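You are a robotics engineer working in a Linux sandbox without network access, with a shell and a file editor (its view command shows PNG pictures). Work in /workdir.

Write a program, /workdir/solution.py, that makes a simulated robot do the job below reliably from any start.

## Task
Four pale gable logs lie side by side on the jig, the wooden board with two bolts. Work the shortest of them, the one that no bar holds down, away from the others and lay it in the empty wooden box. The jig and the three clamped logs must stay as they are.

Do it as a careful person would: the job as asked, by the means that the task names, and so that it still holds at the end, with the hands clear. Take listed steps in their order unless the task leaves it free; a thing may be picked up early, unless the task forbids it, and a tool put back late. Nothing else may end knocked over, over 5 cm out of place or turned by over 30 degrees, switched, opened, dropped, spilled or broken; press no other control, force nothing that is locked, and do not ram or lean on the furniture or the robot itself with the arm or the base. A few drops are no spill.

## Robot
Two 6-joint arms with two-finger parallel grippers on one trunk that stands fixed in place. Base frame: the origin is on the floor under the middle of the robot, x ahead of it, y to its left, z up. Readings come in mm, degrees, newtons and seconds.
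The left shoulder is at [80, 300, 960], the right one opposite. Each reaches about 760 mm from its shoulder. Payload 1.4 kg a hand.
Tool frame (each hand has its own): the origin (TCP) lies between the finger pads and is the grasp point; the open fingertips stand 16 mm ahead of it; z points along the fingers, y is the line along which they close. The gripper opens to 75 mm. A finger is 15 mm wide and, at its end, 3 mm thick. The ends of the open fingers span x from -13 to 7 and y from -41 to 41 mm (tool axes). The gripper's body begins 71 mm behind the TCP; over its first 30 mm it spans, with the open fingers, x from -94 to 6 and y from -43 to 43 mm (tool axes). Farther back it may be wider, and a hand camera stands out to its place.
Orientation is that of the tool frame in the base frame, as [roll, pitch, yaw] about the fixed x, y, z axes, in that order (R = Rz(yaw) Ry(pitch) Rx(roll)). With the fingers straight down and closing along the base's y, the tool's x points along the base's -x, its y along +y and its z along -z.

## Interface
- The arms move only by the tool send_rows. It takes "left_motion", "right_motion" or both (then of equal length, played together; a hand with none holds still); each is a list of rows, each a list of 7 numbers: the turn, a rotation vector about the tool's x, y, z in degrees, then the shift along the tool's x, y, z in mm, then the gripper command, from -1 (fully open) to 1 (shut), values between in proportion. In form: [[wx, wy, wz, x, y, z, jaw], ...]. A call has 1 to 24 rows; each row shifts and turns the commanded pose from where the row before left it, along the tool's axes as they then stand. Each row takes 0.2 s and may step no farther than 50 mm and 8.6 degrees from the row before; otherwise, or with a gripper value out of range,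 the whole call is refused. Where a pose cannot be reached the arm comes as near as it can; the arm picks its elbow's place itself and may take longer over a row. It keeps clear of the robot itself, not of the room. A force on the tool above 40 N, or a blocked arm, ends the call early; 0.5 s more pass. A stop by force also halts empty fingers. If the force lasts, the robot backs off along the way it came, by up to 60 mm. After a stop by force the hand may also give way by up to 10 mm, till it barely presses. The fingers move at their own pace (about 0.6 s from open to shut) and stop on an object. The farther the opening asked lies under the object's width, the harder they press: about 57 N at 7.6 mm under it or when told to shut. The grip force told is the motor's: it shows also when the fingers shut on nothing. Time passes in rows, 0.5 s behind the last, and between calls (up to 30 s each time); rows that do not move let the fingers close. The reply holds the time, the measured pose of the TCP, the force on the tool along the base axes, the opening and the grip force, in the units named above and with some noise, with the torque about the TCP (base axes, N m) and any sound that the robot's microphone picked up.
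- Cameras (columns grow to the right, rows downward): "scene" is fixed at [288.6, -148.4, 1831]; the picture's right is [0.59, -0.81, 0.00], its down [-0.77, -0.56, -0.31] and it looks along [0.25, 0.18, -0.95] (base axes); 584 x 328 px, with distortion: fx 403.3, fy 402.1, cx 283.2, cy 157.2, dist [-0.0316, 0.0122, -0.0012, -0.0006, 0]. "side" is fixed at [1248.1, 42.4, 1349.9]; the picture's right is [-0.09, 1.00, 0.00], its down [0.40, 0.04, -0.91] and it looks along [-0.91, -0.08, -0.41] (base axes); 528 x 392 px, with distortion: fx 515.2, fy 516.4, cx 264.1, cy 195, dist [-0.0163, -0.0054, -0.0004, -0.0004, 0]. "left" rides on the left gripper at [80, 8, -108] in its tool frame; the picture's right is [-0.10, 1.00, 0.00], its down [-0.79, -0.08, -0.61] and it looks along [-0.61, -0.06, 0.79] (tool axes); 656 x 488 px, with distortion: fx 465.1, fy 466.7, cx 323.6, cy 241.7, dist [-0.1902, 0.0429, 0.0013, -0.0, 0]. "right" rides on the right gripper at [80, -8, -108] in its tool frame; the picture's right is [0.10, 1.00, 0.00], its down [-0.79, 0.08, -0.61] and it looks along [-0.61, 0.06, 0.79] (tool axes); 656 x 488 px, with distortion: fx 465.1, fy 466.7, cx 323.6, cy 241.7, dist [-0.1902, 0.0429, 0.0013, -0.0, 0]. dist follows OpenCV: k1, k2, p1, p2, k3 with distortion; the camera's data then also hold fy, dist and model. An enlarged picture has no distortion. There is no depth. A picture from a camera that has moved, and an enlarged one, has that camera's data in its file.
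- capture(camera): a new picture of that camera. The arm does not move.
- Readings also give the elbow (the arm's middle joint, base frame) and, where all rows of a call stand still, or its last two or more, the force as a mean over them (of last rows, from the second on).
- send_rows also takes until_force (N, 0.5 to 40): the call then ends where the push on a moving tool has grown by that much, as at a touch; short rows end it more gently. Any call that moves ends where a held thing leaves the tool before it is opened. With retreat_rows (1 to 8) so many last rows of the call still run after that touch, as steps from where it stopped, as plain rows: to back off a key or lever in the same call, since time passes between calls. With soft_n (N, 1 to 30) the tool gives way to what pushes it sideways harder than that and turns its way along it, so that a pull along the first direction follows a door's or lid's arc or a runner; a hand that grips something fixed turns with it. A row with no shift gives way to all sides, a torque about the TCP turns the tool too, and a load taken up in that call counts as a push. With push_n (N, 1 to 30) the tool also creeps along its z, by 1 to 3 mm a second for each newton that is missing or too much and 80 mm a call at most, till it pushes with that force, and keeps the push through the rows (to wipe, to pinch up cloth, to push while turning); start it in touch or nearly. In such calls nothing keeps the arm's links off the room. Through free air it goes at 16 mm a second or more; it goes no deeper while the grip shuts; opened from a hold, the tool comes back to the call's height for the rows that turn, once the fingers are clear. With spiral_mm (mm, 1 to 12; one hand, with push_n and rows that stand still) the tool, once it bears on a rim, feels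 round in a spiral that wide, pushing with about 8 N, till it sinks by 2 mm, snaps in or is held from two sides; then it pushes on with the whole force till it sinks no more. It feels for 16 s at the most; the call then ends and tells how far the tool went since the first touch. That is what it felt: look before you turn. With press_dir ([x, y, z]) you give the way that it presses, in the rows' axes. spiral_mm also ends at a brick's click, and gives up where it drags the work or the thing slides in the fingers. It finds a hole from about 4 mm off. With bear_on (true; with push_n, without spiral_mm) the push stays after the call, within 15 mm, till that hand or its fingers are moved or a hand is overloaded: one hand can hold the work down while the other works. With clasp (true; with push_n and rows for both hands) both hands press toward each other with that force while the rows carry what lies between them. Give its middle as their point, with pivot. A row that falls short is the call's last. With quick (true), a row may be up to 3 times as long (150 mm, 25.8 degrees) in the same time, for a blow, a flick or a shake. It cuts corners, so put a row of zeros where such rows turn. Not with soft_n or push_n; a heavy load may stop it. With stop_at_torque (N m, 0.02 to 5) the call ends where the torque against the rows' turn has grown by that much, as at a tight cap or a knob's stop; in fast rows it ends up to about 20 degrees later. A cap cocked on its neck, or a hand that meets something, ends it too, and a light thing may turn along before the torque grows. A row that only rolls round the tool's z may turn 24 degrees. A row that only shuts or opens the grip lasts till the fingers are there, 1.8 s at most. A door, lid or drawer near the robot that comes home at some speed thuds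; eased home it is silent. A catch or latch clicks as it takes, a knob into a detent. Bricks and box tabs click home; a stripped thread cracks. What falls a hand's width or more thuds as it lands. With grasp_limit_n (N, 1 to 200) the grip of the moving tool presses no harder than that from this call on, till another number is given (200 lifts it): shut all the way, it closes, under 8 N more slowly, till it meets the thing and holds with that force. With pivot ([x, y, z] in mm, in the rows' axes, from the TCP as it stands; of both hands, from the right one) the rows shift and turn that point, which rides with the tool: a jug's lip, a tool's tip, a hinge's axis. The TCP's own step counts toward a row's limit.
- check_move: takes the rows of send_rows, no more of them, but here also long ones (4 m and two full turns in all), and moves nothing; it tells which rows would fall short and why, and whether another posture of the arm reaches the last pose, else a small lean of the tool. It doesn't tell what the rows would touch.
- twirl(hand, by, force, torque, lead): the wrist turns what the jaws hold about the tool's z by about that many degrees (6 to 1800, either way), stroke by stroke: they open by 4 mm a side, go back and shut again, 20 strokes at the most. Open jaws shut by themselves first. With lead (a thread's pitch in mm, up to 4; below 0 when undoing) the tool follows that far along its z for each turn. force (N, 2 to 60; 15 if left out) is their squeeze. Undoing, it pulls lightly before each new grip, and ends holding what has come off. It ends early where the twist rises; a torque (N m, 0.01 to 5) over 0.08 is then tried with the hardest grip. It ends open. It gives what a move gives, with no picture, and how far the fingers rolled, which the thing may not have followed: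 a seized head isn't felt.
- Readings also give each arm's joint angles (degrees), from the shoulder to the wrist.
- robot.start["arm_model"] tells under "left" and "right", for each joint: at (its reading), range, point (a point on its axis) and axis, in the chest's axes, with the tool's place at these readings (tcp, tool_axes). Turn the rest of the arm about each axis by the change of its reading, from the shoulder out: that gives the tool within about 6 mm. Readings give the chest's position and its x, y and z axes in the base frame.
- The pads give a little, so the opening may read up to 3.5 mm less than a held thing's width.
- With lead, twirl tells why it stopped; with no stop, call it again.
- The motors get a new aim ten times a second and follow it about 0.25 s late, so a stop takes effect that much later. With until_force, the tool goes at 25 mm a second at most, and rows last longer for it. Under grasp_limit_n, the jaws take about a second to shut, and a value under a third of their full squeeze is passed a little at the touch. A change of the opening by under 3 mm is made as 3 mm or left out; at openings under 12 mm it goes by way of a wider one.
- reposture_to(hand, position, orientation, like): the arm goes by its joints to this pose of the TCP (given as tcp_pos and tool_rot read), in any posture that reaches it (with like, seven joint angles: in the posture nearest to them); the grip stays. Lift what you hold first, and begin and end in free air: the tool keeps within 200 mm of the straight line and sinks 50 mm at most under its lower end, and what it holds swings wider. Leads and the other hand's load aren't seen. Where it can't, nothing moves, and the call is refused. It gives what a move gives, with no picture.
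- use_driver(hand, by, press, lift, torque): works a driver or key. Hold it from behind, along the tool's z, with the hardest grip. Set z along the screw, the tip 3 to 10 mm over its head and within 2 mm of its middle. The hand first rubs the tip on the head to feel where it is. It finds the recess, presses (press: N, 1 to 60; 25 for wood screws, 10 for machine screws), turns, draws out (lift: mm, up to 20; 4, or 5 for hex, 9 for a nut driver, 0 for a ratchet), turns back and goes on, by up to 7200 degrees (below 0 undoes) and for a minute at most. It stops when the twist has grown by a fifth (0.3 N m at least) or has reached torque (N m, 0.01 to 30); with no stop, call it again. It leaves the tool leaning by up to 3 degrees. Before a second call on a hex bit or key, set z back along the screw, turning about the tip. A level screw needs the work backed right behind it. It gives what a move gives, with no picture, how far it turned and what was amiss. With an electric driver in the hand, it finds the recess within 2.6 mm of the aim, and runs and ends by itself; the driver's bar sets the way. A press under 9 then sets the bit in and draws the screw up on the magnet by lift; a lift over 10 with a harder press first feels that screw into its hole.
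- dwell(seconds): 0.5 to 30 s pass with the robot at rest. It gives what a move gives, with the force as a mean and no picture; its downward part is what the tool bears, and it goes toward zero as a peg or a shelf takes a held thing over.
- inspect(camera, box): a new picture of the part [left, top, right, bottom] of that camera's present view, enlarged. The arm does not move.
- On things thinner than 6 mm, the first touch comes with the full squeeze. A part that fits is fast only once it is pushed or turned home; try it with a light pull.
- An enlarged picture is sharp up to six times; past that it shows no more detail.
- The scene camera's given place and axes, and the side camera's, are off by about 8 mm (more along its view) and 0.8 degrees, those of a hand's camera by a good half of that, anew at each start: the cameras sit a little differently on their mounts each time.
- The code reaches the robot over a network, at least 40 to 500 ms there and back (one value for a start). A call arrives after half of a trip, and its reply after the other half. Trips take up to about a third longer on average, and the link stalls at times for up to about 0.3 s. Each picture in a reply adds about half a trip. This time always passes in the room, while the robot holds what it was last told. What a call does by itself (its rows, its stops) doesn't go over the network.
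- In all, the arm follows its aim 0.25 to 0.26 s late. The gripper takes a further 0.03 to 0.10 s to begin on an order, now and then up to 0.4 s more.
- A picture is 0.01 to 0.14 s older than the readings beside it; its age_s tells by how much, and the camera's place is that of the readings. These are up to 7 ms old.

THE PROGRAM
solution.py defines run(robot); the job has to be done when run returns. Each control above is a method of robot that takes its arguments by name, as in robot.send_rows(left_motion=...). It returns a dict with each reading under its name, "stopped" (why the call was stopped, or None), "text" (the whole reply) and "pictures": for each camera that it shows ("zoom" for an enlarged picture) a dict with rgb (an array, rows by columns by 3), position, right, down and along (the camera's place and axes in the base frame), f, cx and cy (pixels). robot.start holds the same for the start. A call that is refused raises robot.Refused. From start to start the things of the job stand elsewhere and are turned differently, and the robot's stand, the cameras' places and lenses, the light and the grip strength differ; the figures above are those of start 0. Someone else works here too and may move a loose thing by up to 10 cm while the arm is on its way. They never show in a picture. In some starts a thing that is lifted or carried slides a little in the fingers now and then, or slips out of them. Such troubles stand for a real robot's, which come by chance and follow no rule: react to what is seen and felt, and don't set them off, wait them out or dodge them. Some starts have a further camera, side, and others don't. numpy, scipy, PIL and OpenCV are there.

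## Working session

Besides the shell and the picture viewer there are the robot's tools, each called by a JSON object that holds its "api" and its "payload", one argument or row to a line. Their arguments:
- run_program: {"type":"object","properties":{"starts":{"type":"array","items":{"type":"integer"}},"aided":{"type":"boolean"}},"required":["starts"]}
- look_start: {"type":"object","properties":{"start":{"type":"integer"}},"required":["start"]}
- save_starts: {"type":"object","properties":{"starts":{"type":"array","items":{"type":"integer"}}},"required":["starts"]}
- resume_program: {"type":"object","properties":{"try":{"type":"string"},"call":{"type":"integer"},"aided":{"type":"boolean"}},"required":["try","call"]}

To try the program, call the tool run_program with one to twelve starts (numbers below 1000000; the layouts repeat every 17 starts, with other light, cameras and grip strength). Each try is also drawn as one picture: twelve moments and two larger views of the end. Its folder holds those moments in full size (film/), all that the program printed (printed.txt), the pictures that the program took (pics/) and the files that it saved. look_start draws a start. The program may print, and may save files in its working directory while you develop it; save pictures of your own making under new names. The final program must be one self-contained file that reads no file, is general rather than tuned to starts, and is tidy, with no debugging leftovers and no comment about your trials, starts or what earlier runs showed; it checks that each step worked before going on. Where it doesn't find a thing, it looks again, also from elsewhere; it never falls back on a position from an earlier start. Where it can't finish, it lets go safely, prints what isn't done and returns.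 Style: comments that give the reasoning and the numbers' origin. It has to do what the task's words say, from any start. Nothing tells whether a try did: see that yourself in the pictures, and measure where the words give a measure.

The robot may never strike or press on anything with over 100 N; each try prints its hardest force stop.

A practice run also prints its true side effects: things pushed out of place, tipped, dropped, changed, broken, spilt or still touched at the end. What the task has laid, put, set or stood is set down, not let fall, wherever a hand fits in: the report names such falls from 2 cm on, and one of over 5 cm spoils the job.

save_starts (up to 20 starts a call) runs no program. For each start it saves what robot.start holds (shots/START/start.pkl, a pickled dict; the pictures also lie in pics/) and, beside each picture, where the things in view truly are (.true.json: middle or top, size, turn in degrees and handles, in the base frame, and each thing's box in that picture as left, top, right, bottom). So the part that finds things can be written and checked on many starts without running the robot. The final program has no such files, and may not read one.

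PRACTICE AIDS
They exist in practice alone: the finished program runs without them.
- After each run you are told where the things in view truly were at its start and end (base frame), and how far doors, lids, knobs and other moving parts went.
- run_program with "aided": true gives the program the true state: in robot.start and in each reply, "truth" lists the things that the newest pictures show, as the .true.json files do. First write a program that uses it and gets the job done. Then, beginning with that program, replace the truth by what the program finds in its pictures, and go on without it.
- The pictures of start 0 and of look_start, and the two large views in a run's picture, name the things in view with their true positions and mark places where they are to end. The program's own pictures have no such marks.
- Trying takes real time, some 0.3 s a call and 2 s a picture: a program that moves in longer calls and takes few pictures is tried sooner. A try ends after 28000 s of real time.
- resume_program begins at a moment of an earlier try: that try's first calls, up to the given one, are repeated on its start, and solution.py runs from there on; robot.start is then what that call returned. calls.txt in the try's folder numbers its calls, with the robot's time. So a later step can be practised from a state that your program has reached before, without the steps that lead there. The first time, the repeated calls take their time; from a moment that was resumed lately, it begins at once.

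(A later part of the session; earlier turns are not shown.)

```bash
cd /workdir && cat src/30_vision.py src/35_hand.py src/40_arm.py
```

```text
# --------------------------------------------------------------------------- seeing
BINS = 12  # edge directions, 15 degrees apart


def edge_kernel(angle):
    """Answers 1 to a unit step whose normal has this angle; long, so that grain averages out."""
    y, x = np.mgrid[-9:10, -9:10].astype(np.float32)
    across, along = x * np.cos(angle) + y * np.sin(angle), y * np.cos(angle) - x * np.sin(angle)
    k = across * np.exp(-across ** 2 / 2 - along ** 2 / (2 * 3.2 ** 2))
    return (2 * k / np.abs(k).sum()).astype(np.float32)


KERNELS = [edge_kernel(np.pi * b / BINS) for b in range(BINS)]


class Photo:
    """A picture without distortion, its camera, and the straight edges found in it."""

    def __init__(self, picture):
        rgb = picture["rgb"]
        self.size = np.array(rgb.shape[1::-1])
        self.f, self.centre = picture["f"], np.array([picture["cx"], picture["cy"]])
        axes = np.array([picture[k] for k in ("right", "down", "along")]).T
        self.camera = pose(picture["position"], Rotation.from_matrix(axes).as_matrix())
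        self.blind = np.ones(rgb.shape[:2], bool)
        self.blind[3:-3, 3:-3] = False
        if picture.get("dist") is not None:
            def matrix(fy):
                return np.array([[self.f, 0, self.centre[0]], [0, fy, self.centre[1]], [0, 0, 1]])
            maps = cv2.initUndistortRectifyMap(matrix(picture.get("fy", self.f)), np.array(picture["dist"]),
                                               None, matrix(self.f), tuple(self.size), cv2.CV_32FC1)
            rgb = cv2.remap(rgb, *maps, cv2.INTER_CUBIC, borderMode=cv2.BORDER_REPLICATE)
        self.rgb = rgb
        # Logarithms make an edge as strong in a shadow as in the light; the 20 tames dark grain.
        lifted = rgb.astype(np.float32) + 20
        self.light = np.log(lifted.mean(2))
        self.warmth = np.log(lifted[..., 0] / lifted[..., 2])
        self.smooth = [cv2.GaussianBlur(image, (0, 0), 1) for image in (self.light, self.warmth)]
        self.find_edges()

    def find_edges(self):
        answers = np.array([np.hypot(cv2.filter2D(self.light, -1, k), cv2.filter2D(self.warmth, -1, k))
                            for k in KERNELS])
        best, strength = answers.argmax(0), answers.max(0)
        # Texture answers to every direction, a straight edge to one only.
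        texture = cv2.GaussianBlur(np.sort(answers, 0)[2], (0, 0), 6)
        trust = strength ** 2 / (strength ** 2 + (4 * texture) ** 2 + 0.02 ** 2)
        trust = 2 * trust - 1
        y, x = np.nonzero(trust > 0.25)
        b = best[y, x]
        before, here, after = (answers[(b + d) % BINS, y, x] for d in (-1, 0, 1))
        angle = (b + (after - before) / (4 * here - 2 * before - 2 * after + 1e-9)) * np.pi / BINS
        at, normal = np.c_[x, y], np.c_[np.cos(angle), np.sin(angle)]
        before, after = (self.read(strength, at + d * normal) for d in (-1, 1))
        crest = (here >= before) & (here > after)
        offset = (after - before) / (4 * here - 2 * before - 2 * after + 1e-9)
        # A first point that counts for nothing stands in where a picture has no edge of some direction.
        self.edge_at = np.r_[[[-99, -99]], (at + offset[:, None] * normal)[crest]].astype(np.float32)
        self.edge_angle, self.edge_trust = np.r_[0, angle[crest]], np.r_[0, trust[y, x][crest]]
        self.index_edges(self.edge_trust > 0)

    def index_edges(self, use):
        """For each direction and pixel, note the nearest edge point of about that direction."""
        w, h = self.size
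        self.nearest = np.zeros((BINS, h, w), np.int32)
        x, y = np.clip(np.rint(self.edge_at), 0, self.size - 1).astype(int).T
        for b in range(BINS):
            off = (self.edge_angle * BINS / np.pi - b + BINS / 2) % BINS - BINS / 2
            ids = np.nonzero(use & (np.abs(off) < 1.0))[0]
            empty = np.ones((h, w), np.uint8)
            empty[y[ids], x[ids]] = 0
            _, labels = cv2.distanceTransformWithLabels(empty, cv2.DIST_L2, 5, labelType=cv2.DIST_LABEL_PIXEL)
            table = np.zeros(labels.max() + 1, np.int32)
            table[labels[y[ids], x[ids]]] = ids
            self.nearest[b] = table[labels]

    def disregard(self, things):
        """Drops the edges that these things account for, so that they can't pass for another's."""
        cover = np.zeros(self.blind.shape, np.uint8)
        for shape, T in things:
            at, _ = self.samples(shape, T, [t for t in things if t[0] is not shape], 10000, 1.0)
            cover[self.cells(self.project(apply(T, at)))] = 1
        cover = cv2.dilate(cover, cv2.getStructuringElement(cv2.MORPH_ELLIPSE, (5, 5))) > 0
        self.index_edges(~cover[self.cells(self.edge_at)] & (self.edge_trust > 0))
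        self.blind |= cover

    @staticmethod
    def read(image, at):
        return map_coordinates(image, [at[..., 1], at[..., 0]], order=1, mode="nearest")

    def pixels(self, local):
        return self.centre.astype(local.dtype) + self.f * local[..., :2] / np.maximum(local[..., 2:], 5)

    def project(self, points):
        return self.pixels(apply(inv(self.camera), points))

    def cells(self, at):
        x = np.clip(at[..., 0] + 0.5, 0, self.size[0] - 1).astype(np.int32)
        y = np.clip(at[..., 1] + 0.5, 0, self.size[1] - 1).astype(np.int32)
        return y, x

    def sees(self, points):
        return ~self.blind[self.cells(self.project(points))]

    def samples(self, shape, T, others=(), count=240, apart=3.0):
        """Points on the thing's edges in sight, evenly spread in the picture, and their directions."""
        at, along = along_edges(shape.edges, 0.5)
        world = apply(T, at)
        seen = self.sees(world) & (apply(inv(self.camera), world)[:, 2] > 20)
        for other, where in [(shape, T), *others]:
            seen &= ~other.hides(where, self.camera[:3, 3], world)
        at, along = at[seen], along[seen]
        if not len(at):
            return at, along
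        run = np.cumsum(np.linalg.norm(self.project(apply(T, at + 0.5 * along)) - self.project(world[seen]), axis=1))
        chosen = np.searchsorted(run, np.arange(0, run[-1], max(run[-1] / count, apart)))
        return at[chosen], along[chosen]

    def match(self, samples, poses):
        """For each pose and sample: its place in the camera's frame, the normal of its edge in
        the picture, the way to the nearest like edge, that edge's trust, and whether it shows."""
        M = (inv(self.camera) @ poses).astype(np.float32)
        at, along = (s.astype(np.float32) for s in samples)
        local = apply(M, at)
        here = self.pixels(local)
        ahead = self.pixels(apply(M, at + along)) - here
        angle = np.arctan2(ahead[..., 0], -ahead[..., 1])
        y, x = self.cells(here)
        ids = self.nearest[np.rint(angle * (BINS / np.pi)).astype(np.int32) % BINS, y, x]
        return local, angle, self.edge_at[ids] - here, self.edge_trust[ids], ~self.blind[y, x]

    def rate(self, samples, poses, tolerance):
        """The share of the samples that lie on an edge, for each pose. Samples that leave the
        view count a third, about what chance gives."""
        shares = []
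        for i in range(0, len(poses), 4000):
            _, _, miss, trust, shows = self.match(samples, poses[i:i + 4000])
            near = trust / (1 + ((miss[..., 0] ** 2 + miss[..., 1] ** 2) / tolerance ** 2) ** 2)
            shares.append(np.where(shows, near, 0.3).mean(1))
        return np.concatenate(shares)

    def tone(self, points, tint):
        cells = self.cells(self.project(points))
        return self.smooth[0][cells] + tint * self.smooth[1][cells]

    def contrast(self, shape, poses, allowance=0.0):
        """By how much the thing's middle outshines what lies around it, each less its allowance."""
        inside, beside = (self.tone(apply(poses, points), shape.tint) for points in (shape.inside, shape.beside))
        return np.sort(inside)[..., 1] - (beside - allowance).mean(-1)


def doubt(centre, *sources):
    """Covariance of a small turn about centre and a shift. Each source is a point, the standard
    deviations of turns about it (degrees) and those of shifts (mm), along the base axes."""
    total = 1e-10 * np.eye(6)
    for point, turns, shifts in sources:
        carry = np.eye(6)
        carry[3:, :3] = np.cross(np.eye(3), centre - point).T
        total += carry @ np.diag(np.r_[np.radians(turns) * np.ones(3), shifts * np.ones(3)] ** 2) @ carry.T
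    return total


def nudged(T, twists):
    return pose(T[:3, 3] + twists[..., 3:], turn(twists[..., :3]) @ T[:3, :3])


def pull(photo, samples, T, twists, weight, tolerances):
    """Gauss-Newton steps that draw each guess (a twist of T) onto the nearest edges."""
    for tolerance in tolerances:
        poses = nudged(T, twists)
        local, angle, miss, trust, shows = photo.match(samples, poses)
        nx, ny = np.cos(angle), np.sin(angle)
        depth = np.maximum(local[..., 2], 5)
        slope = np.stack([nx, ny, -(nx * local[..., 0] + ny * local[..., 1]) / depth], -1)
        slope = (slope * (photo.f / depth)[..., None]) @ photo.camera[:3, :3].T
        J = np.concatenate([np.cross(apply(poses, samples[0]) - poses[:, None, :3, 3], slope), slope], -1)
        w = shows * trust / (1 + (miss ** 2).sum(-1) / tolerance ** 2) ** 2 / (tolerance + 1.5) ** 2
        Jw = np.swapaxes(J * w[..., None], 1, 2)
        error = nx * miss[..., 0] + ny * miss[..., 1]
        twists = twists + np.linalg.solve(Jw @ J + weight, Jw @ error[..., None] - (twists @ weight)[..., None])[..., 0]
    return twists


def fit(photo, shape, T, sources, others=(), tries=20000):
    """The pose near T at which the thing's edges lie best on the picture's, and the share that do."""
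    spread = doubt(T[:3, 3], *sources)
    weight = np.linalg.inv(spread)
    few = photo.samples(shape, T, others, 90)
    if len(few[0]) < 12:
        return T, 0.0

    def best(samples, twists, tolerance, count):
        # A guess one standard deviation off must be 0.4 % better to win.
        merit = photo.rate(samples, nudged(T, twists), tolerance) - 0.004 * ((twists @ weight) * twists).sum(1)
        return twists[np.argsort(-merit)[:count]]

    twists = RNG.standard_normal((tries, 6)) @ np.linalg.cholesky(spread).T
    twists[0] = 0
    twists = best(few, twists, 8, 10 + tries // 80)
    twists = best(few, pull(photo, few, T, twists, weight, (12, 10, 8, 6, 5, 4, 3, 3, 2)), 2, 24)
    many = photo.samples(shape, nudged(T, twists[0]), others)
    if len(many[0]) < 12:
        return T, 0.0
    twists = best(many, pull(photo, many, T, twists, weight, (4, 3, 2, 2, 1.5, 1.5)), 1.5, 1)
    found = nudged(T, twists)
    return found[0], photo.rate(many, found, 2)[0]


def search(photo, shape, poses, tolerance, count):
    """The likeliest few of many poses, each drawn onto the edges within its plane; best first."""
    def merit(T, tolerance):
        return photo.rate(shape.top, T, tolerance) + 0.3 * np.tanh(np.maximum(photo.contrast(shape, T), 0))

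    poses = poses[photo.sees(poses[:, :3, 3])]
    if not len(poses):
        return []
    merits, found = merit(poses, tolerance), []
    for _ in range(4 * count):
        T = poses[merits.argmax()]
        merits[(distance(poses, T) < 20) & (poses[:, :3, 0] @ T[:3, 0] > 0.95)] = -1
        weight = np.linalg.inv(doubt(T[:3, 3], (T[:3, 3], [0.5, 0.5, 4], [8, 8, 6])))
        twist = pull(photo, shape.top, T, np.zeros((1, 6)), weight, tolerance * np.array([1, 1, 0.6, 0.6, 0.4]))
        found.append(nudged(T, twist[0]))
    found = np.array(found)
    found = found[np.argsort(-merit(found, 0.5 * tolerance))]
    return [T for i, T in enumerate(found) if not any(alike(T, other) for other in found[:i])][:count]


def alike(A, B):
    return distance(A, B) < 8 and A[:3, 0] @ B[:3, 0] > 0.99


# --------------------------------------------------------------------------- the hand's shape
# Outline of one finger as the hand's camera sees it (tool axes, y from the finger's inner face):
# down the far edge of the pad, round the tip and up the outer edge. Measured from pictures.
FINGER_OUTLINE = np.array([[-44.1, 1.5, -30.0], [-7.7, -0.4, 12.2], [4.9, 0.0, 15.3],
                           [7.2, 1.8, 12.2], [7.7, 6.4, -14.8], [8.0, 19.0, -45.7]])
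TIP = np.array([4.5, 0.0, 15.5])  # the corner that is lowest when the hand leans outward


def both_fingers(points, width):
    return [(points + [0, width / 2, 0]) * [1, side, 1] for side in (-1, 1)]


class OpenFingers:
    """The open fingers' outline, with the members of a Shape that fit() needs."""

    def __init__(self, width):
        self.edges = np.array([pair for line in both_fingers(FINGER_OUTLINE, width)
                               for pair in zip(line, line[1:])])

    def hides(self, T, eye, points):
        return np.zeros(len(points), bool)


def mask_fingers(photo, tool, width):
    """Marks what the fingers and the gripper's body cover as blind."""
    end = np.r_[FINGER_OUTLINE[1:5], [[-28, 0, -12], [8, 0, -15]]]
    root = np.r_[end[-3:], [[8, 25, -56], [8, 25, -66], [8, 0, -66], [-70, 0, -56], [-70, 25, -56]]]
    body = grid([10, -70], [-80, 80], [-60, -75])
    cover = np.zeros(photo.blind.shape, np.uint8)
    for part in [*both_fingers(end, width), *both_fingers(root, width), body]:
        cv2.fillConvexPoly(cover, cv2.convexHull(np.int32(photo.project(apply(tool, part)))), 1)
    photo.blind |= cv2.dilate(cover, np.ones((7, 7), np.uint8)) > 0


def fingertips(width):
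    """The ends of the fingers, 4 mm up from the tips, where they pass beside a log."""
    return np.concatenate(both_fingers(grid([-8, 6], [0, 4.5], [11.0]), width))


def hand_points(width):
    """Points on the rest of the hand (tool axes): the fingers, which widen toward their roots,
    the body as the data sheet gives it, and the camera, a 24 mm cube on a stalk."""
    finger = [[x, y, z] for z, y, far in ((-8, 6, -25), (-22, 10, -37), (-34, 14, -48), (-46, 19, -60), (-58, 28, -70))
              for x in (far, 8)]
    middle = [[8, 0, z] for z in (-22, -34, -46)]
    body = grid([-98, -45, 10], [-45, -22, 0, 22, 45], [-60, -80, -100])
    camera = grid([74, 98], [-20, 0, 20], [-126, -102])
    stalk = np.linspace([10, 0, -118], [62, 0, -112], 4)
    return np.concatenate([*both_fingers(np.array(finger), width), middle, body, camera, stalk])


# --------------------------------------------------------------------------- an arm
class Setback(Exception):
    """A step did not go as it should; the job takes stock and plans anew."""


# Measured by stepping the joints to and fro: friction holds each until its aim is this many
# degrees away (the shoulder more as the arm reaches out), which makes up to 9 mm at the tool.
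SLACK = np.array([0.22, 0.3, 0.3, 0.35, 0.33, 0.28])
SHOULDER_SLACK = np.array([0, 0.55, 0, 0, 0, 0])
ELBOW_STRAIGHT, ELBOW_LEAST = 14.0, 33.0  # readings; near the straight elbow small steps go astray
# Measured with the hand's camera: when the elbow moves fast near there, the hand strays from its
# readings by up to 55 mm for 2 s. At 1.4 degrees a row it keeps to them even at the least bend.
# A row may turn the elbow by this much times the square of its bend, which is 0.8 degrees there.
ELBOW_PACE = 0.0022
FULL_OPENING = 75.0


class Arm:
    """Moves one arm between poses in the room, and knows how far its readings are off."""

    def __init__(self, robot, side):
        self.robot, self.side = robot, side
        model = robot.start["arm_model"][side]
        chest = pose(robot.start["chest position"], np.array(robot.start["chest axes"]).T)
        ranges = np.array(model["range"], float)
        self.real = ranges[:, 1] > ranges[:, 0]  # the list holds a joint that this arm lacks
        self.low, self.high = (ranges[self.real] + [3, -3]).T
        self.low[2] = ELBOW_LEAST
        self.at = np.array(model["at"])[self.real]
        axes = np.array(model["axis"])[self.real] @ chest[:3, :3].T
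        self.axes = axes / np.linalg.norm(axes, axis=1, keepdims=True)
        self.points = apply(chest, np.array(model["point"])[self.real])
        self.tool_at = chest @ pose(model["tcp"], Rotation.from_matrix(np.array(model["tool_axes"]).T).as_matrix())
        self.error = np.eye(4)  # true minus read position, and the turn from read to true axes
        self.jaw = -1.0
        self.given_mount = self.true_mount = None
        self.note(robot.start)
        self.aim, self.aim_joints = self.reading, self.joints  # what the arm was last told
        self.aim_known = True

    def note(self, reply):
        self.joints = np.array(reply[self.side + "_joint angles"])[self.real]
        axes = Rotation.from_euler("xyz", reply[self.side + "_tool_rot"], degrees=True).as_matrix()
        self.reading = pose(reply[self.side + "_tcp_pos"], axes)
        self.width = reply[self.side + "_width"]

    @property
    def tool(self):
        """Where the tool is in the room, as well as that is known."""
        return pose(self.reading[:3, 3] + self.error[:3, 3], self.error[:3, :3] @ self.reading[:3, :3])

    @tool.setter
    def tool(self, T):
        self.error = pose(T[:3, 3] - self.reading[:3, 3], T[:3, :3] @ self.reading[:3, :3].T)

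    def as_read(self, T):
        return pose(T[..., :3, 3] - self.error[:3, 3], self.error[:3, :3].T @ T[..., :3, :3])

    def forward(self, joints):
        """The tool's pose at these joint angles, and its Jacobian (turn above shift, per radian)."""
        T, axes, points = pose(np.zeros(joints.shape[:-1] + (3,))), [], []
        for axis, point, angle in zip(self.axes, self.points, np.radians(joints - self.at).T):
            axes.append(T[..., :3, :3] @ axis)
            points.append(T[..., :3, :3] @ point + T[..., :3, 3])
            R = turn(angle[..., None] * axis)
            T = T @ pose(point - R @ point, R)
        T = T @ self.tool_at
        return T, np.stack([np.concatenate([a, np.cross(a, T[..., :3, 3] - p)], -1) for a, p in zip(axes, points)], -1)

    def solve(self, T, joints):
        """Joint angles within the limits that come nearest to T, and by how much they miss it
        (mm plus degrees). Where it is out of reach, the axes give way rather than the position."""
        weights = np.array([25, 25, 25, 1, 1, 1.0])
        for _ in range(9):
            now, J = self.forward(joints)
            miss = np.concatenate([rotvec_of(T[..., :3, :3] @ np.swapaxes(now[..., :3, :3], -1, -2)),
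                                   T[..., :3, 3] - now[..., :3, 3]], -1)
            J = np.swapaxes(J, -1, -2) * weights
            urge = (J @ (weights * miss)[..., None])[..., 0]
            for _ in range(2):  # a joint that is driven against its limit drops out
                step = np.linalg.solve(J @ np.swapaxes(J, -1, -2) + 10 * np.eye(6), urge[..., None])[..., 0]
                free = ~(((joints <= self.low) & (step < 0)) | ((joints >= self.high) & (step > 0)))
                J, urge = J * free[..., None], urge * free
            step /= np.maximum(np.abs(step).max(-1, keepdims=True) / 0.6, 1)
            joints = np.clip(joints + np.degrees(step), self.low, self.high)
        return joints, np.linalg.norm(miss[..., 3:], axis=-1) + np.degrees(np.linalg.norm(miss[..., :3], axis=-1))

    def strain(self, poses):
        """By how many degrees the tool's axes would have to give way 15 mm beyond and above each pose."""
        poses = shifted(poses, self.error[:3, 3] * [-1, -1, 0])
        out = (poses[:, :3, 3] - self.points[0]) * [1, 1, 0]
        beyond = shifted(poses, 15 * (out / np.linalg.norm(out, axis=1, keepdims=True) + UP))
        return self.solve(beyond, np.tile(self.at, (len(poses), 1)))[1]

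    def send(self, aims, **options):
        """Sends the poses as rows, each a step from the one before."""
        steps = inv([self.aim, *aims[:-1]]) @ aims
        rows = [[*map(float, np.degrees(rotvec_of(S[:3, :3]))), *map(float, S[:3, 3]), self.jaw] for S in steps]
        for i in range(0, len(rows), 24):
            reply = self.robot.send_rows(**{self.side + "_motion": rows[i:i + 24]}, **options)
            self.note(reply)
            if reply["stopped"]:
                self.aim, self.aim_joints, self.aim_known = self.reading, self.joints, False
                raise Setback(f"the {self.side} arm was stopped: {reply['stopped']}")
        self.aim = aims[-1]

    def renew_aim(self):
        """Rows are relative, and a stop leaves the arm's aim known to some millimetres only.
        Sending it to the very pose it has makes the aim exact again. For free air."""
        aim, angles = self.reading, np.zeros(len(self.real))
        angles[self.real] = self.joints
        self.note(self.robot.reposture_to(
            hand=self.side, position=aim[:3, 3].tolist(), like=angles.tolist(),
            orientation=Rotation.from_matrix(aim[:3, :3]).as_euler("xyz", degrees=True).tolist()))
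        self.aim, self.aim_joints, self.aim_known = aim, angles[self.real], True

    def move(self, *targets, step=30.0):
        """Straight from target to target, a step per row (0.2 s) at most, each joint's aim leading by its slack."""
        joints, here, aims = self.joints, self.reading, [self.aim]
        lead = np.clip(self.aim_joints - joints, -2 * SLACK - SHOULDER_SLACK, 2 * SLACK + SHOULDER_SLACK)
        for target in map(self.as_read, targets):
            for T in between(here, target, step, 5.0):
                before, joints = joints, self.solve(T, joints)[0]
                way = np.sign(joints - before) * (np.abs(joints - before) > 0.08)
                slack = SLACK + SHOULDER_SLACK * abs(np.sin(np.radians(joints[1])))
                lead = np.where((way != 0) & (way * lead < slack), way * slack, lead)
                bend = max(min(before[2], joints[2]), ELBOW_LEAST) - ELBOW_STRAIGHT
                rows = int(abs(joints[2] - before[2]) / (ELBOW_PACE * bend ** 2)) + 1
                course = np.clip(np.linspace(before, joints, rows + 1)[1:] + lead, self.low - 2, self.high + 2)
                for aim in self.forward(course)[0]:
                    aims.extend(between(aims[-1], aim, 48.0, 8.0))  # a row's limits
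            here = target
        self.send(np.array(aims[1:]))
        self.aim_joints = course[-1]

    def settle(self, target, across, height, step=10.0):
        """Moves until the readings agree with the target within so many mm across and in height."""
        for tries_left in range(5, -1, -1):
            miss = (self.tool - target)[:3, 3]
            if np.hypot(*miss[:2]) < across and abs(miss[2]) < height or not tries_left:
                return miss
            self.move(target, step=step)

    def open_to(self, width, force=200.0):
        """Sets the opening (0 shuts); the row lasts until the fingers are there. The arm first
        stops pressing, or it would spring onto the bench when the fingers let go."""
        joints = self.joints
        self.send(between(self.aim, self.reading, 8.0, 2.0))
        self.aim_joints, self.jaw = joints, float(1 - 2 * width / FULL_OPENING)
        self.send(np.array([self.aim] * 2), grasp_limit_n=force)

    def calibrate(self):
        """The camera sits some millimetres off its given place. The open fingers show how far."""
        photo = Photo(self.robot.capture(camera=self.side)["pictures"][self.side])
        photo.camera = self.given_mount = self.true_mount = inv(self.reading) @ photo.camera
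        F, share = fit(photo, OpenFingers(self.width), np.eye(4), [(photo.camera[:3, 3], 0.45, 5.0)], tries=4000)
        if share > 0.4:
            self.true_mount = inv(F) @ self.given_mount
        return share > 0.4

    def photo(self):
        self.note(self.robot.dwell(seconds=1.0))  # the hand comes to rest later than its readings
        photo = Photo(self.robot.capture(camera=self.side)["pictures"][self.side])
        self.reading = photo.camera @ inv(self.given_mount)
        photo.camera = self.tool @ self.true_mount
        mask_fingers(photo, self.tool, self.width)
        return photo
```

```bash
cd /workdir && cat src/50_bench.py src/60_eyes.py
```

```text
# --------------------------------------------------------------------------- planning
# Choices are rated by their margins. A margin of 10 is about what the hand may be off after a
# close look; 20 is ample.
OPENING = 34.0  # leaves 7.5 mm on each side of the log
# The wrist can't point straight down this far out, so the hand leans along the log. Beyond
# 38 degrees its camera would come too near the bench.
LEANS = np.array([12, 19, 25, 30, 34, 38.0])
# The log weighs some 15 g, so it can be held off its middle where there is no other room. But it
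# swings if it slips from such a grip, toward the bench's edge if held by its near end. So these
# grips (mm from the middle) must gain that much margin.
GRIPS_AT = np.array([-2, -22, 20, -36.0])
GRIP_COSTS = np.repeat([0, 9, 5, 15], len(LEANS))
ENDS = flat([0, 0, 0], np.array([0, 180]))  # either end of the log may be the far one
WAY_IN = np.array([0, 15, 30, 50, 70.0])  # distances from the log at which the hand's approach is checked
# The first stroke brings the log's near end 40 mm past its neighbour's, which juts out by 35.
# The shorter ones serve where there is less room.
STROKES = (85.0, 50.0, 25.0)


def soft_min(*margins):
    """The least of the margins, smoothed so that widening any tight one pays."""
    return -4 * np.log(sum(np.exp(-np.clip(m, -60, 36) / 4) for m in margins))


def hand_at(tips, heading=0.0):
    """For each lean, the tool's pose that has the fingertips at this point."""
    axes = pointing(np.asarray(heading)[..., None], LEANS)
    return pose(np.asarray(tips)[..., None, :] - axes @ TIP, axes)


def backed(T, mm):
    """The tool drawn back along its fingers; what they aim at stays in the camera's view."""
    return T @ pose(np.multiply.outer(mm, -UP))


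def level_poses(xs, ys, yaws, z=0.0):
    x, y, yaw = grid(xs, ys, yaws).T
    return flat(np.c_[x, y, np.full(len(x), z)], yaw)


def ring(radius):
    return radius * about(2, np.arange(0, 360, 30))[:, :, 0]


class Bench:
    """Where the things stand, and what room that leaves for the hands."""

    def __init__(self):
        self.jig = self.box = self.log = None
        self.log_shape = LOGS[0]
        self.front = None  # a pose on the bench's front edge, with x running onto the bench
        self.overview = None

    def things(self, but=None):
        return [(shape, T) for shape, T in ((JIG, self.jig), (BOX, self.box)) if T is not None and shape is not but]

    def gap(self, points, sideways=False):
        return np.minimum.reduce([shape.gap(T, points, sideways) for shape, T in self.things()])

    def ground(self, points):
        """The height of whatever is uppermost at each point's x and y."""
        foot = points.reshape(-1, 3) * [1, 1, 0] + BENCH_Z * UP
        part = np.minimum.reduce([shape.cast(T, foot + 100 * UP, foot) for shape, T in self.things()])
        return (BENCH_Z + 100 * (1 - np.minimum(part, 1))).reshape(points.shape[:-1])

    def resting(self, shape, T):
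        """How the log comes to rest at T's place and yaw: with its middle as low as it can be."""
        length, width, height = shape.size
        level = flat(T[:3, 3] * [1, 1, 0], yaw_of(T))
        under = grid(np.arange(-54, 54.1, 1.5), [-0.3 * width, 0.3 * width], [0])
        pitch, roll = np.radians(grid(np.arange(-50, 50.1, 0.5), np.arange(-9, 9.1, 1.5))).T[..., None]
        beneath = np.abs(under[:, 0] - height / 2 * np.sin(pitch)) < length / 2 * np.cos(pitch) - 1
        rise = under[:, 0] * np.tan(pitch) + under[:, 1] * np.tan(roll) - height / 2 / np.cos(pitch)
        middles = np.where(beneath, self.ground(apply(level, under)) - rise, 0).max(1)
        best = np.argmin(middles + 0.5 * (np.abs(pitch) + np.abs(roll))[:, 0])
        return level @ pose(middles[best] * UP, turn([0, -pitch[best, 0], 0]) @ turn([roll[best, 0], 0, 0]))

    def log_points(self, height=0.0):
        """The log's outline, at a height above its middle."""
        return grid(np.linspace(-0.5, 0.5, 9), [-0.5, 0.5], [0]) * self.log_shape.size + height * UP

    def log_gap(self, logs):
        return self.gap(apply(logs, self.log_points()), sideways=True).min(-1)

    def front_margin(self, logs):
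        """The log lies safely with its middle 20 mm in from the edge, even if one end juts out a little."""
        inward = apply(inv(self.front) @ logs, self.log_points())[..., 0]
        return np.minimum(inward.mean(-1) - 20, inward.min(-1) + 25)

    def log_in_box(self):
        local = apply(inv(self.box) @ self.log, self.log_points())
        return (np.abs(local[:, :2]) < BOX_INSIDE / 2 + 3).all() and local[:, 2].max() < 30

    def things_near(self, log):
        """The things with their distances from the log at this pose, nearest first."""
        points = apply(log, self.log_points())
        return sorted(((shape.gap(T, points).min(), shape, T) for shape, T in self.things()), key=lambda t: t[0])

    def grips(self, logs=np.eye(4)):
        """The tool's poses for gripping the log at these poses, the tips 1.5 mm above its underside.
        The lean counts from the vertical however the log is tilted."""
        tips = apply(logs, grid(GRIPS_AT, [0], [1.5 - self.log_shape.size[2] / 2]))
        return hand_at(tips, yaw_of(logs)[..., None]).reshape(logs.shape[:-2] + (-1, 4, 4))

    def ease(self, arm, tools, width=OPENING):
        """The margin that the hand has at each pose: to the things, the bench and the end of its reach."""
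        margins = 26 - 2.5 * arm.strain(tools.reshape(-1, 4, 4)).reshape(tools.shape[:-2])
        near = margins > -5
        tips = self.gap(apply(tools[near], fingertips(width)), sideways=True).min(-1)
        points = apply(tools[near], hand_points(width))
        # A turn of the hand that the camera misses counts for more the farther out a point is.
        doubts = 0.45 + np.linalg.norm(hand_points(width), axis=1) / 250
        rest = (np.minimum(self.gap(points), points[..., 2] - BENCH_Z) / doubts).min(-1)
        margins[near] = soft_min(margins[near], 2.2 * tips, rest)
        return margins

    def places_in_box(self):
        z = 5 + self.log_shape.size[2] / 2
        logs = self.box @ level_poses(np.arange(-84, 85, 12), np.arange(-36, 37, 9), np.arange(0, 360, 10), z)
        logs = logs[(np.abs(apply(inv(self.box) @ logs, self.log_points())[..., :2]) < BOX_INSIDE / 2 - 4).all((1, 2))]
        return logs, self.log_gap(logs)

    def places_on_bench(self):
        """Places where one hand could leave the log for the other: midway between the shoulders,
        clear of the things and the front edge, and where the overview shows bare bench."""
        z = BENCH_Z + self.log_shape.size[2] / 2
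        logs = level_poses(np.arange(420, 660, 12), np.arange(-200, 201, 16), np.arange(-96, 97, 12), z)
        points = apply(logs, self.log_points())
        margin = np.minimum(self.log_gap(logs), self.front_margin(logs))
        free = (margin > 4) & (self.ground(points).max(-1) < BENCH_Z + 1)
        looks = self.overview.tone(points[free], BOX.tint)
        # Wood lying there differs from the bench by 1 or more on this scale, shadows by a third.
        return logs[free], np.minimum(margin[free], 45 * (1.2 - np.ptp(looks, axis=-1)))

    def options(self, arm, grips, places):
        """The margin of laying the log at each place (rows) from each grip (columns)."""
        logs, margins = places
        return soft_min(self.ease(arm, logs[:, None] @ grips), margins[:, None])

    def picks(self, arm, logs, way_in=WAY_IN):
        """The margins for gripping the log at these poses, the way in included: [pose, end, grip]."""
        tools = self.grips(logs[:, None] @ ENDS)
        return self.ease(arm, backed(tools[..., None, :, :], way_in)).min(-1)

    def destinations(self, arm, other, grips, detour):
        """For each grip, the best place to lay the log, and its rating: in the box, or on the
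        bench if the other arm, taking over from there, does better by more than the detour costs."""
        in_box = self.places_in_box()
        logs, rating = in_box[0], self.options(arm, grips, in_box)
        if rating.max() < 14:
            on_bench = self.places_on_bench()
            onward = soft_min(self.picks(other, on_bench[0], WAY_IN[:1]), self.options(other, self.grips(), in_box).max(0))
            laying = self.options(arm, grips, on_bench)
            relay = np.minimum(laying, (onward - GRIP_COSTS).max((1, 2))[:, None])
            relay += 0.1 * laying.clip(0, 20) - 2  # among equals, the easiest
            logs, rating = np.concatenate([logs, on_bench[0]]), np.concatenate([rating, relay - detour])
        return logs[rating.argmax(0)], rating.max(0)

    def plan_push(self, arms):
        """The arm, the log's pose with the end to push as the far one, the tool's pose in its axes,
        and the stroke. The shut fingertips start behind that end, 3.5 mm above what the log lies on.
        Leaning over the log, the fingers meet it 7 mm before their tips would; 7 more keep them clear."""
        length, _, height = self.log_shape.size
        starts = hand_at([length / 2 + 14, 0, 3.5 - height / 2])
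        for stroke in STROKES if abs(self.log[2, 0]) < 0.25 else ():  # a leaning log can't be drawn along
            ways = (self.log @ ENDS)[:, None] @ pose(np.outer(np.linspace(0, stroke, 9), [-1, 0, 0]))
            ahead = self.gap(apply(ways, [[-length / 2, 0, height / 2 - 4]]), sideways=True).min((1, 2))
            room = np.minimum(3 * ahead, self.front_margin(ways[:, -1]) - 15)  # it may veer toward the edge
            tools = np.concatenate([ways[:, :, None] @ starts, ways[:, :1, None] @ backed(starts, WAY_IN[:, None])], 1)
            margins = np.array([soft_min(self.ease(arm, tools, 0).min(1), room[:, None]) for arm in arms])
            if margins.max() > 0:
                arm, end, lean = np.unravel_index(margins.argmax(), margins.shape)
                return arms[arm], ways[end, 0], starts[lean], stroke
        raise Setback("no hand can get at the log")


# --------------------------------------------------------------------------- finding the things
WORK_X, WORK_Y = (400, 850), (-520, 520)  # the part of the bench that is searched: what the arms reach
PARKS = {side: pose([310, sign * 370, 990], pointing(sign * 10, 10)) for side, sign in (("left", 1), ("right", -1))}


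def travel(bench, arm, goal, load=()):
    """Up, across and down to the goal, no higher than it takes to clear the things. An empty hand
    may be 20 mm off. One with a load has had a close look and is at most 10 off; it stays low,
    so that a log that slips doesn't fall far."""
    points = np.concatenate([hand_points(arm.width), fingertips(arm.width), np.reshape(load, (-1, 3))])
    lowest, clearance = max(arm.tool[2, 3], goal[2, 3]), 17 if len(load) else 32
    for height in np.arange(lowest, max(lowest + 1, BENCH_Z + 140), 4):
        A, B = (shifted(T, (height - T[2, 3]) * UP) for T in (arm.tool, goal))
        if len(bench.things()) == 2 and bench.gap(apply(between(A, B, 10, 5), points)).min() > clearance:
            break
    arm.move(A, B, goal)
    if not arm.aim_known:
        arm.renew_aim()


def camera_doubt(photo, name):
    """How far a camera is off, in degrees and mm: a fixed one (it has a name) as its data sheet
    says, and by up to 30 mm along its view; a hand's as far as the arm's readings."""
    return (0.8, np.hypot(8, 18 * photo.camera[:3, 2])) if name else (3, 12)


class Eyes:
    """Finds the things with the fixed cameras, and with the hands' where those fail."""

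    def __init__(self, robot, arms, bench):
        self.robot, self.arms, self.bench = robot, arms, bench
        self.fixed = {name: Photo(robot.start["pictures"][name])
                      for name in ("scene", "side") if name in robot.start["pictures"]}
        self.shares = {}  # how well each thing fitted when it was found

    def zoom(self, name, points, border):
        """An enlarged picture of the points and a border (mm) around them, or None if out of view."""
        whole = self.fixed[name]
        at = whole.project(np.concatenate([points + d for d in ring(border)]))
        low, high = np.clip([at.min(0), at.max(0)], 0, whole.size).astype(int)
        if (high - low).min() < 12:
            return None
        return Photo(self.robot.inspect(camera=name, box=[*map(int, low), *map(int, high)])["pictures"]["zoom"])

    def fixed_views(self):
        """A whole picture from each fixed camera, with its name."""
        for name in self.fixed:
            yield Photo(self.robot.capture(camera=name)["pictures"][name]), name

    def hand_views(self, target):
        """If the hands are free, the nearer one looks from 140 mm above the bench at the target,
        and then left, right and ahead."""
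        for spot in np.array([target, [600, 200, 0], [600, -200, 0], [560, 0, 0]]):
            arm = min(self.arms, key=lambda arm: np.linalg.norm(arm.points[0] - spot))
            if any(distance(each.tool, PARKS[each.side]) > 30 for each in self.arms):
                return
            out = (spot - arm.points[0]) * [1, 1, 0]
            reach = np.linalg.norm(out)
            place = arm.points[0] * [1, 1, 0] + out / reach * np.clip(reach - 110, 300, 480) + (BENCH_Z + 140) * UP
            travel(self.bench, arm, pose(place, pointing(np.degrees(np.arctan2(out[1], out[0])), 5)))
            photo = arm.photo()
            travel(self.bench, arm, PARKS[arm.side])
            yield photo, None

    def anchor(self, photo, name, shape, T):
        """Corrects the picture's camera by a thing whose place is known."""
        sources = [(photo.camera[:3, 3], *camera_doubt(photo, name))]
        seen, share = fit(photo, shape, T, sources, self.bench.things(but=shape), 6000)
        if share > 0.5 and len(photo.samples(shape, seen)[0]) > 100:
            photo.camera = T @ inv(seen) @ photo.camera
            return True
        return False

    def check(self, photo, name, shape, rest, guess):
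        """Fits the jig or the box near a guess: its share of edges, and its pose on the bench."""
        if name:
            photo = self.zoom(name, apply(guess, shape.top[0]), 25)
        if photo is None:
            return 0.0, guess
        tilt, shift = camera_doubt(photo, name)
        T, share = fit(photo, shape, guess, [(guess[:3, 3], [tilt, tilt, 2], shift)], self.bench.things(but=shape), 8000)
        T = T @ inv(rest)
        return share, flat([*T[:2, 3], BENCH_Z], yaw_of(T)) @ rest

    def find(self, shape, rest, last, called):
        """True fits put 0.6 to 0.85 of the edges on the picture's, chance ones under 0.45."""
        best = (0.0, None) if last is None else self.check(None, "scene", shape, rest, last)
        if best[0] > 0.92 * self.shares.get(shape, 1):
            return best[1]
        poses = level_poses(np.arange(*WORK_X, 11), np.arange(*WORK_Y, 11), np.arange(0, 360, 6), BENCH_Z) @ rest
        target = np.array([600, 0, 0]) if last is None else last[:3, 3]
        for photo, name in itertools.chain(self.fixed_views(), self.hand_views(target)):
            for guess in search(photo, shape, poses, 4 if name else 12, 6):
                best = max(best, self.check(photo, name, shape, rest, guess), key=lambda found: found[0])
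                if best[0] > 0.65:
                    break
            if best[0] > 0.5:
                self.shares[shape] = best[0]
                return best[1]
        raise Setback(f"the {called} was not found")

    def find_box(self):
        self.bench.box = self.find(BOX, np.eye(4), self.bench.box, "box")

    def find_front(self):
        """The bench's front edge: of the long lines before the jig the last, since those of
        drawers and floor lie farther out."""
        bench = self.bench
        bench.overview = Photo(self.robot.capture(camera="scene")["pictures"]["scene"])
        nearest, y = apply(bench.jig, JIG.top[0])[:, 0].min(), bench.jig[1, 3] - 100
        lines = level_poses(np.arange(nearest - 180, nearest - 30, 1.0), [y], np.arange(-12, 12, 0.3), BENCH_Z)
        line = along_edges(np.array([[[0, -200, 0], [0, 200, 0]]]), 6)
        middle = np.array([nearest - 90, y, BENCH_Z])
        zooms = ((self.zoom(name, line[0] + middle, 60), name) for name in self.fixed)
        for photo, name in itertools.chain(zooms, self.hand_views(middle)):
            if photo and (name or self.anchor(photo, None, JIG, bench.jig)):
                clear = lines[photo.rate(line, lines, 2 if name else 4) > 0.5]
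                if len(clear):
                    bench.front = clear[clear[:, 0, 3].argmax()]
                    return
        raise Setback("the bench's front edge was not found")

    def log_in(self, photo, name, near, radius):
        """The best fit of the log within a radius of a pose: its score, shape and pose."""
        bench = self.bench
        any(self.anchor(photo, name, shape, T) for _, shape, T in bench.things_near(near))
        photo.disregard(bench.things())
        # The long edges fix a guess well across the log, but hardly along it.
        slides = pose(grid(np.arange(-18, 19, 1.5), np.arange(-3, 3.1, 1.5), [0]))
        fits = []
        for shape, guess in itertools.product(LOGS, [*self.log_guesses(photo, near, radius, 5), near]):
            poses = bench.resting(shape, guess) @ slides
            T = bench.resting(shape, poses[log_scores(photo, bench, shape, poses).argmax()])
            T, _ = fit(photo, shape, T, [(T[:3, 3], [1, 1, 1.5], [1.5, 1.5, 0.5])], bench.things(), 300)
            fits.append((log_scores(photo, bench, shape, T[None])[0], shape, T))
        # Only a fall leaves the log on its narrow side, so that has to fit clearly better.
        return max(fits, key=lambda found: found[0] * (1 if found[1] is LOGS[0] else 0.87))

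    def log_guesses(self, photo, near, radius, count):
        spots = grid(np.arange(*WORK_X, 4.0), np.arange(*WORK_Y, 4.0), [BENCH_Z])
        spots = spots[photo.sees(spots) & (np.linalg.norm((spots - near[:3, 3])[:, :2], axis=1) < radius)]
        spots[:, 2] = self.bench.ground(spots) + 7
        poses = flat(spots[:, None], np.arange(0, 180, 6)).reshape(-1, 4, 4)
        tolerance = max(2.0, 3.2 * photo.f / distance(photo.camera, near))  # 3.2 mm: half a step and half a turn
        return search(photo, LOGS[0], poses, tolerance, count)

    def find_log(self):
        """Looks where the log should be, and then wherever a camera shows something like it. The log
        scores 0.6 to 0.9 and a rim or a clamped log up to 0.63, so a middling score needs a longer search."""
        bench = self.bench
        near = bench.jig @ LOG_IN_ROW if bench.log is None else bench.log

        def fixed_looks():
            yield self.zoom("scene", near[None, :3, 3], 130), "scene", near, 70
            for photo, name in self.fixed_views():
                yield self.zoom(name, near[None, :3, 3], 170), name, near, 170
                photo.disregard(bench.things())
                for guess in self.log_guesses(photo, near, 400, 4):
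                    yield self.zoom(name, guess[None, :3, 3], 130), name, guess, 30

        best = 0.0, None, None
        for looks in (fixed_looks(), ((*view, near, 400) for view in self.hand_views(near[:3, 3]))):
            for photo, *where in looks:
                best = max(best, self.log_in(photo, *where), key=lambda found: found[0]) if photo else best
                if best[0] > 0.68:
                    break
            if best[0] > 0.56:
                bench.log_shape, bench.log = best[1], bench.resting(*best[1:])
                return
        raise Setback("the log was not found")

    def survey(self):
        bench = self.bench
        bench.jig = self.find(JIG, JIG_REST, bench.jig, "jig")
        self.find_box()
        if bench.front is None:
            self.find_front()
        self.find_log()


def log_scores(photo, bench, shape, poses):
    """How well the log's top shows at each of some poses close together. Other things have long
    parallel edges too, so the short ends weigh nearly as much as the sides, and enough of both
    must be in sight. And the log is paler than anything but the jig, which is of the same wood."""
    T = poses[len(poses) // 2]
    at, along = along_edges(shape.upper, 1.5)
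    _, _, miss, trust, shows = photo.match((at, along), poses)
    for other, where in bench.things():
        shows = shows & ~other.hides(where, photo.camera[:3, 3], apply(T, at))
    tolerance = max(1.5, photo.f / distance(photo.camera, T))  # the edges are rounded by about 1 mm
    weight = np.where(np.abs(along[:, 0]) > 0.5, 1.0, 3.5) * shows
    found = trust / (1 + (np.linalg.norm(miss, axis=-1) / tolerance) ** 4)
    outline = (weight * found).sum(-1) / np.maximum(weight.sum(-1), 0.8 * len(at))
    on_jig = JIG.gap(bench.jig, apply(T, shape.beside)) < 20
    return outline * np.clip(4 * photo.contrast(shape, poses, 0.8 * on_jig), 0, 1)
```

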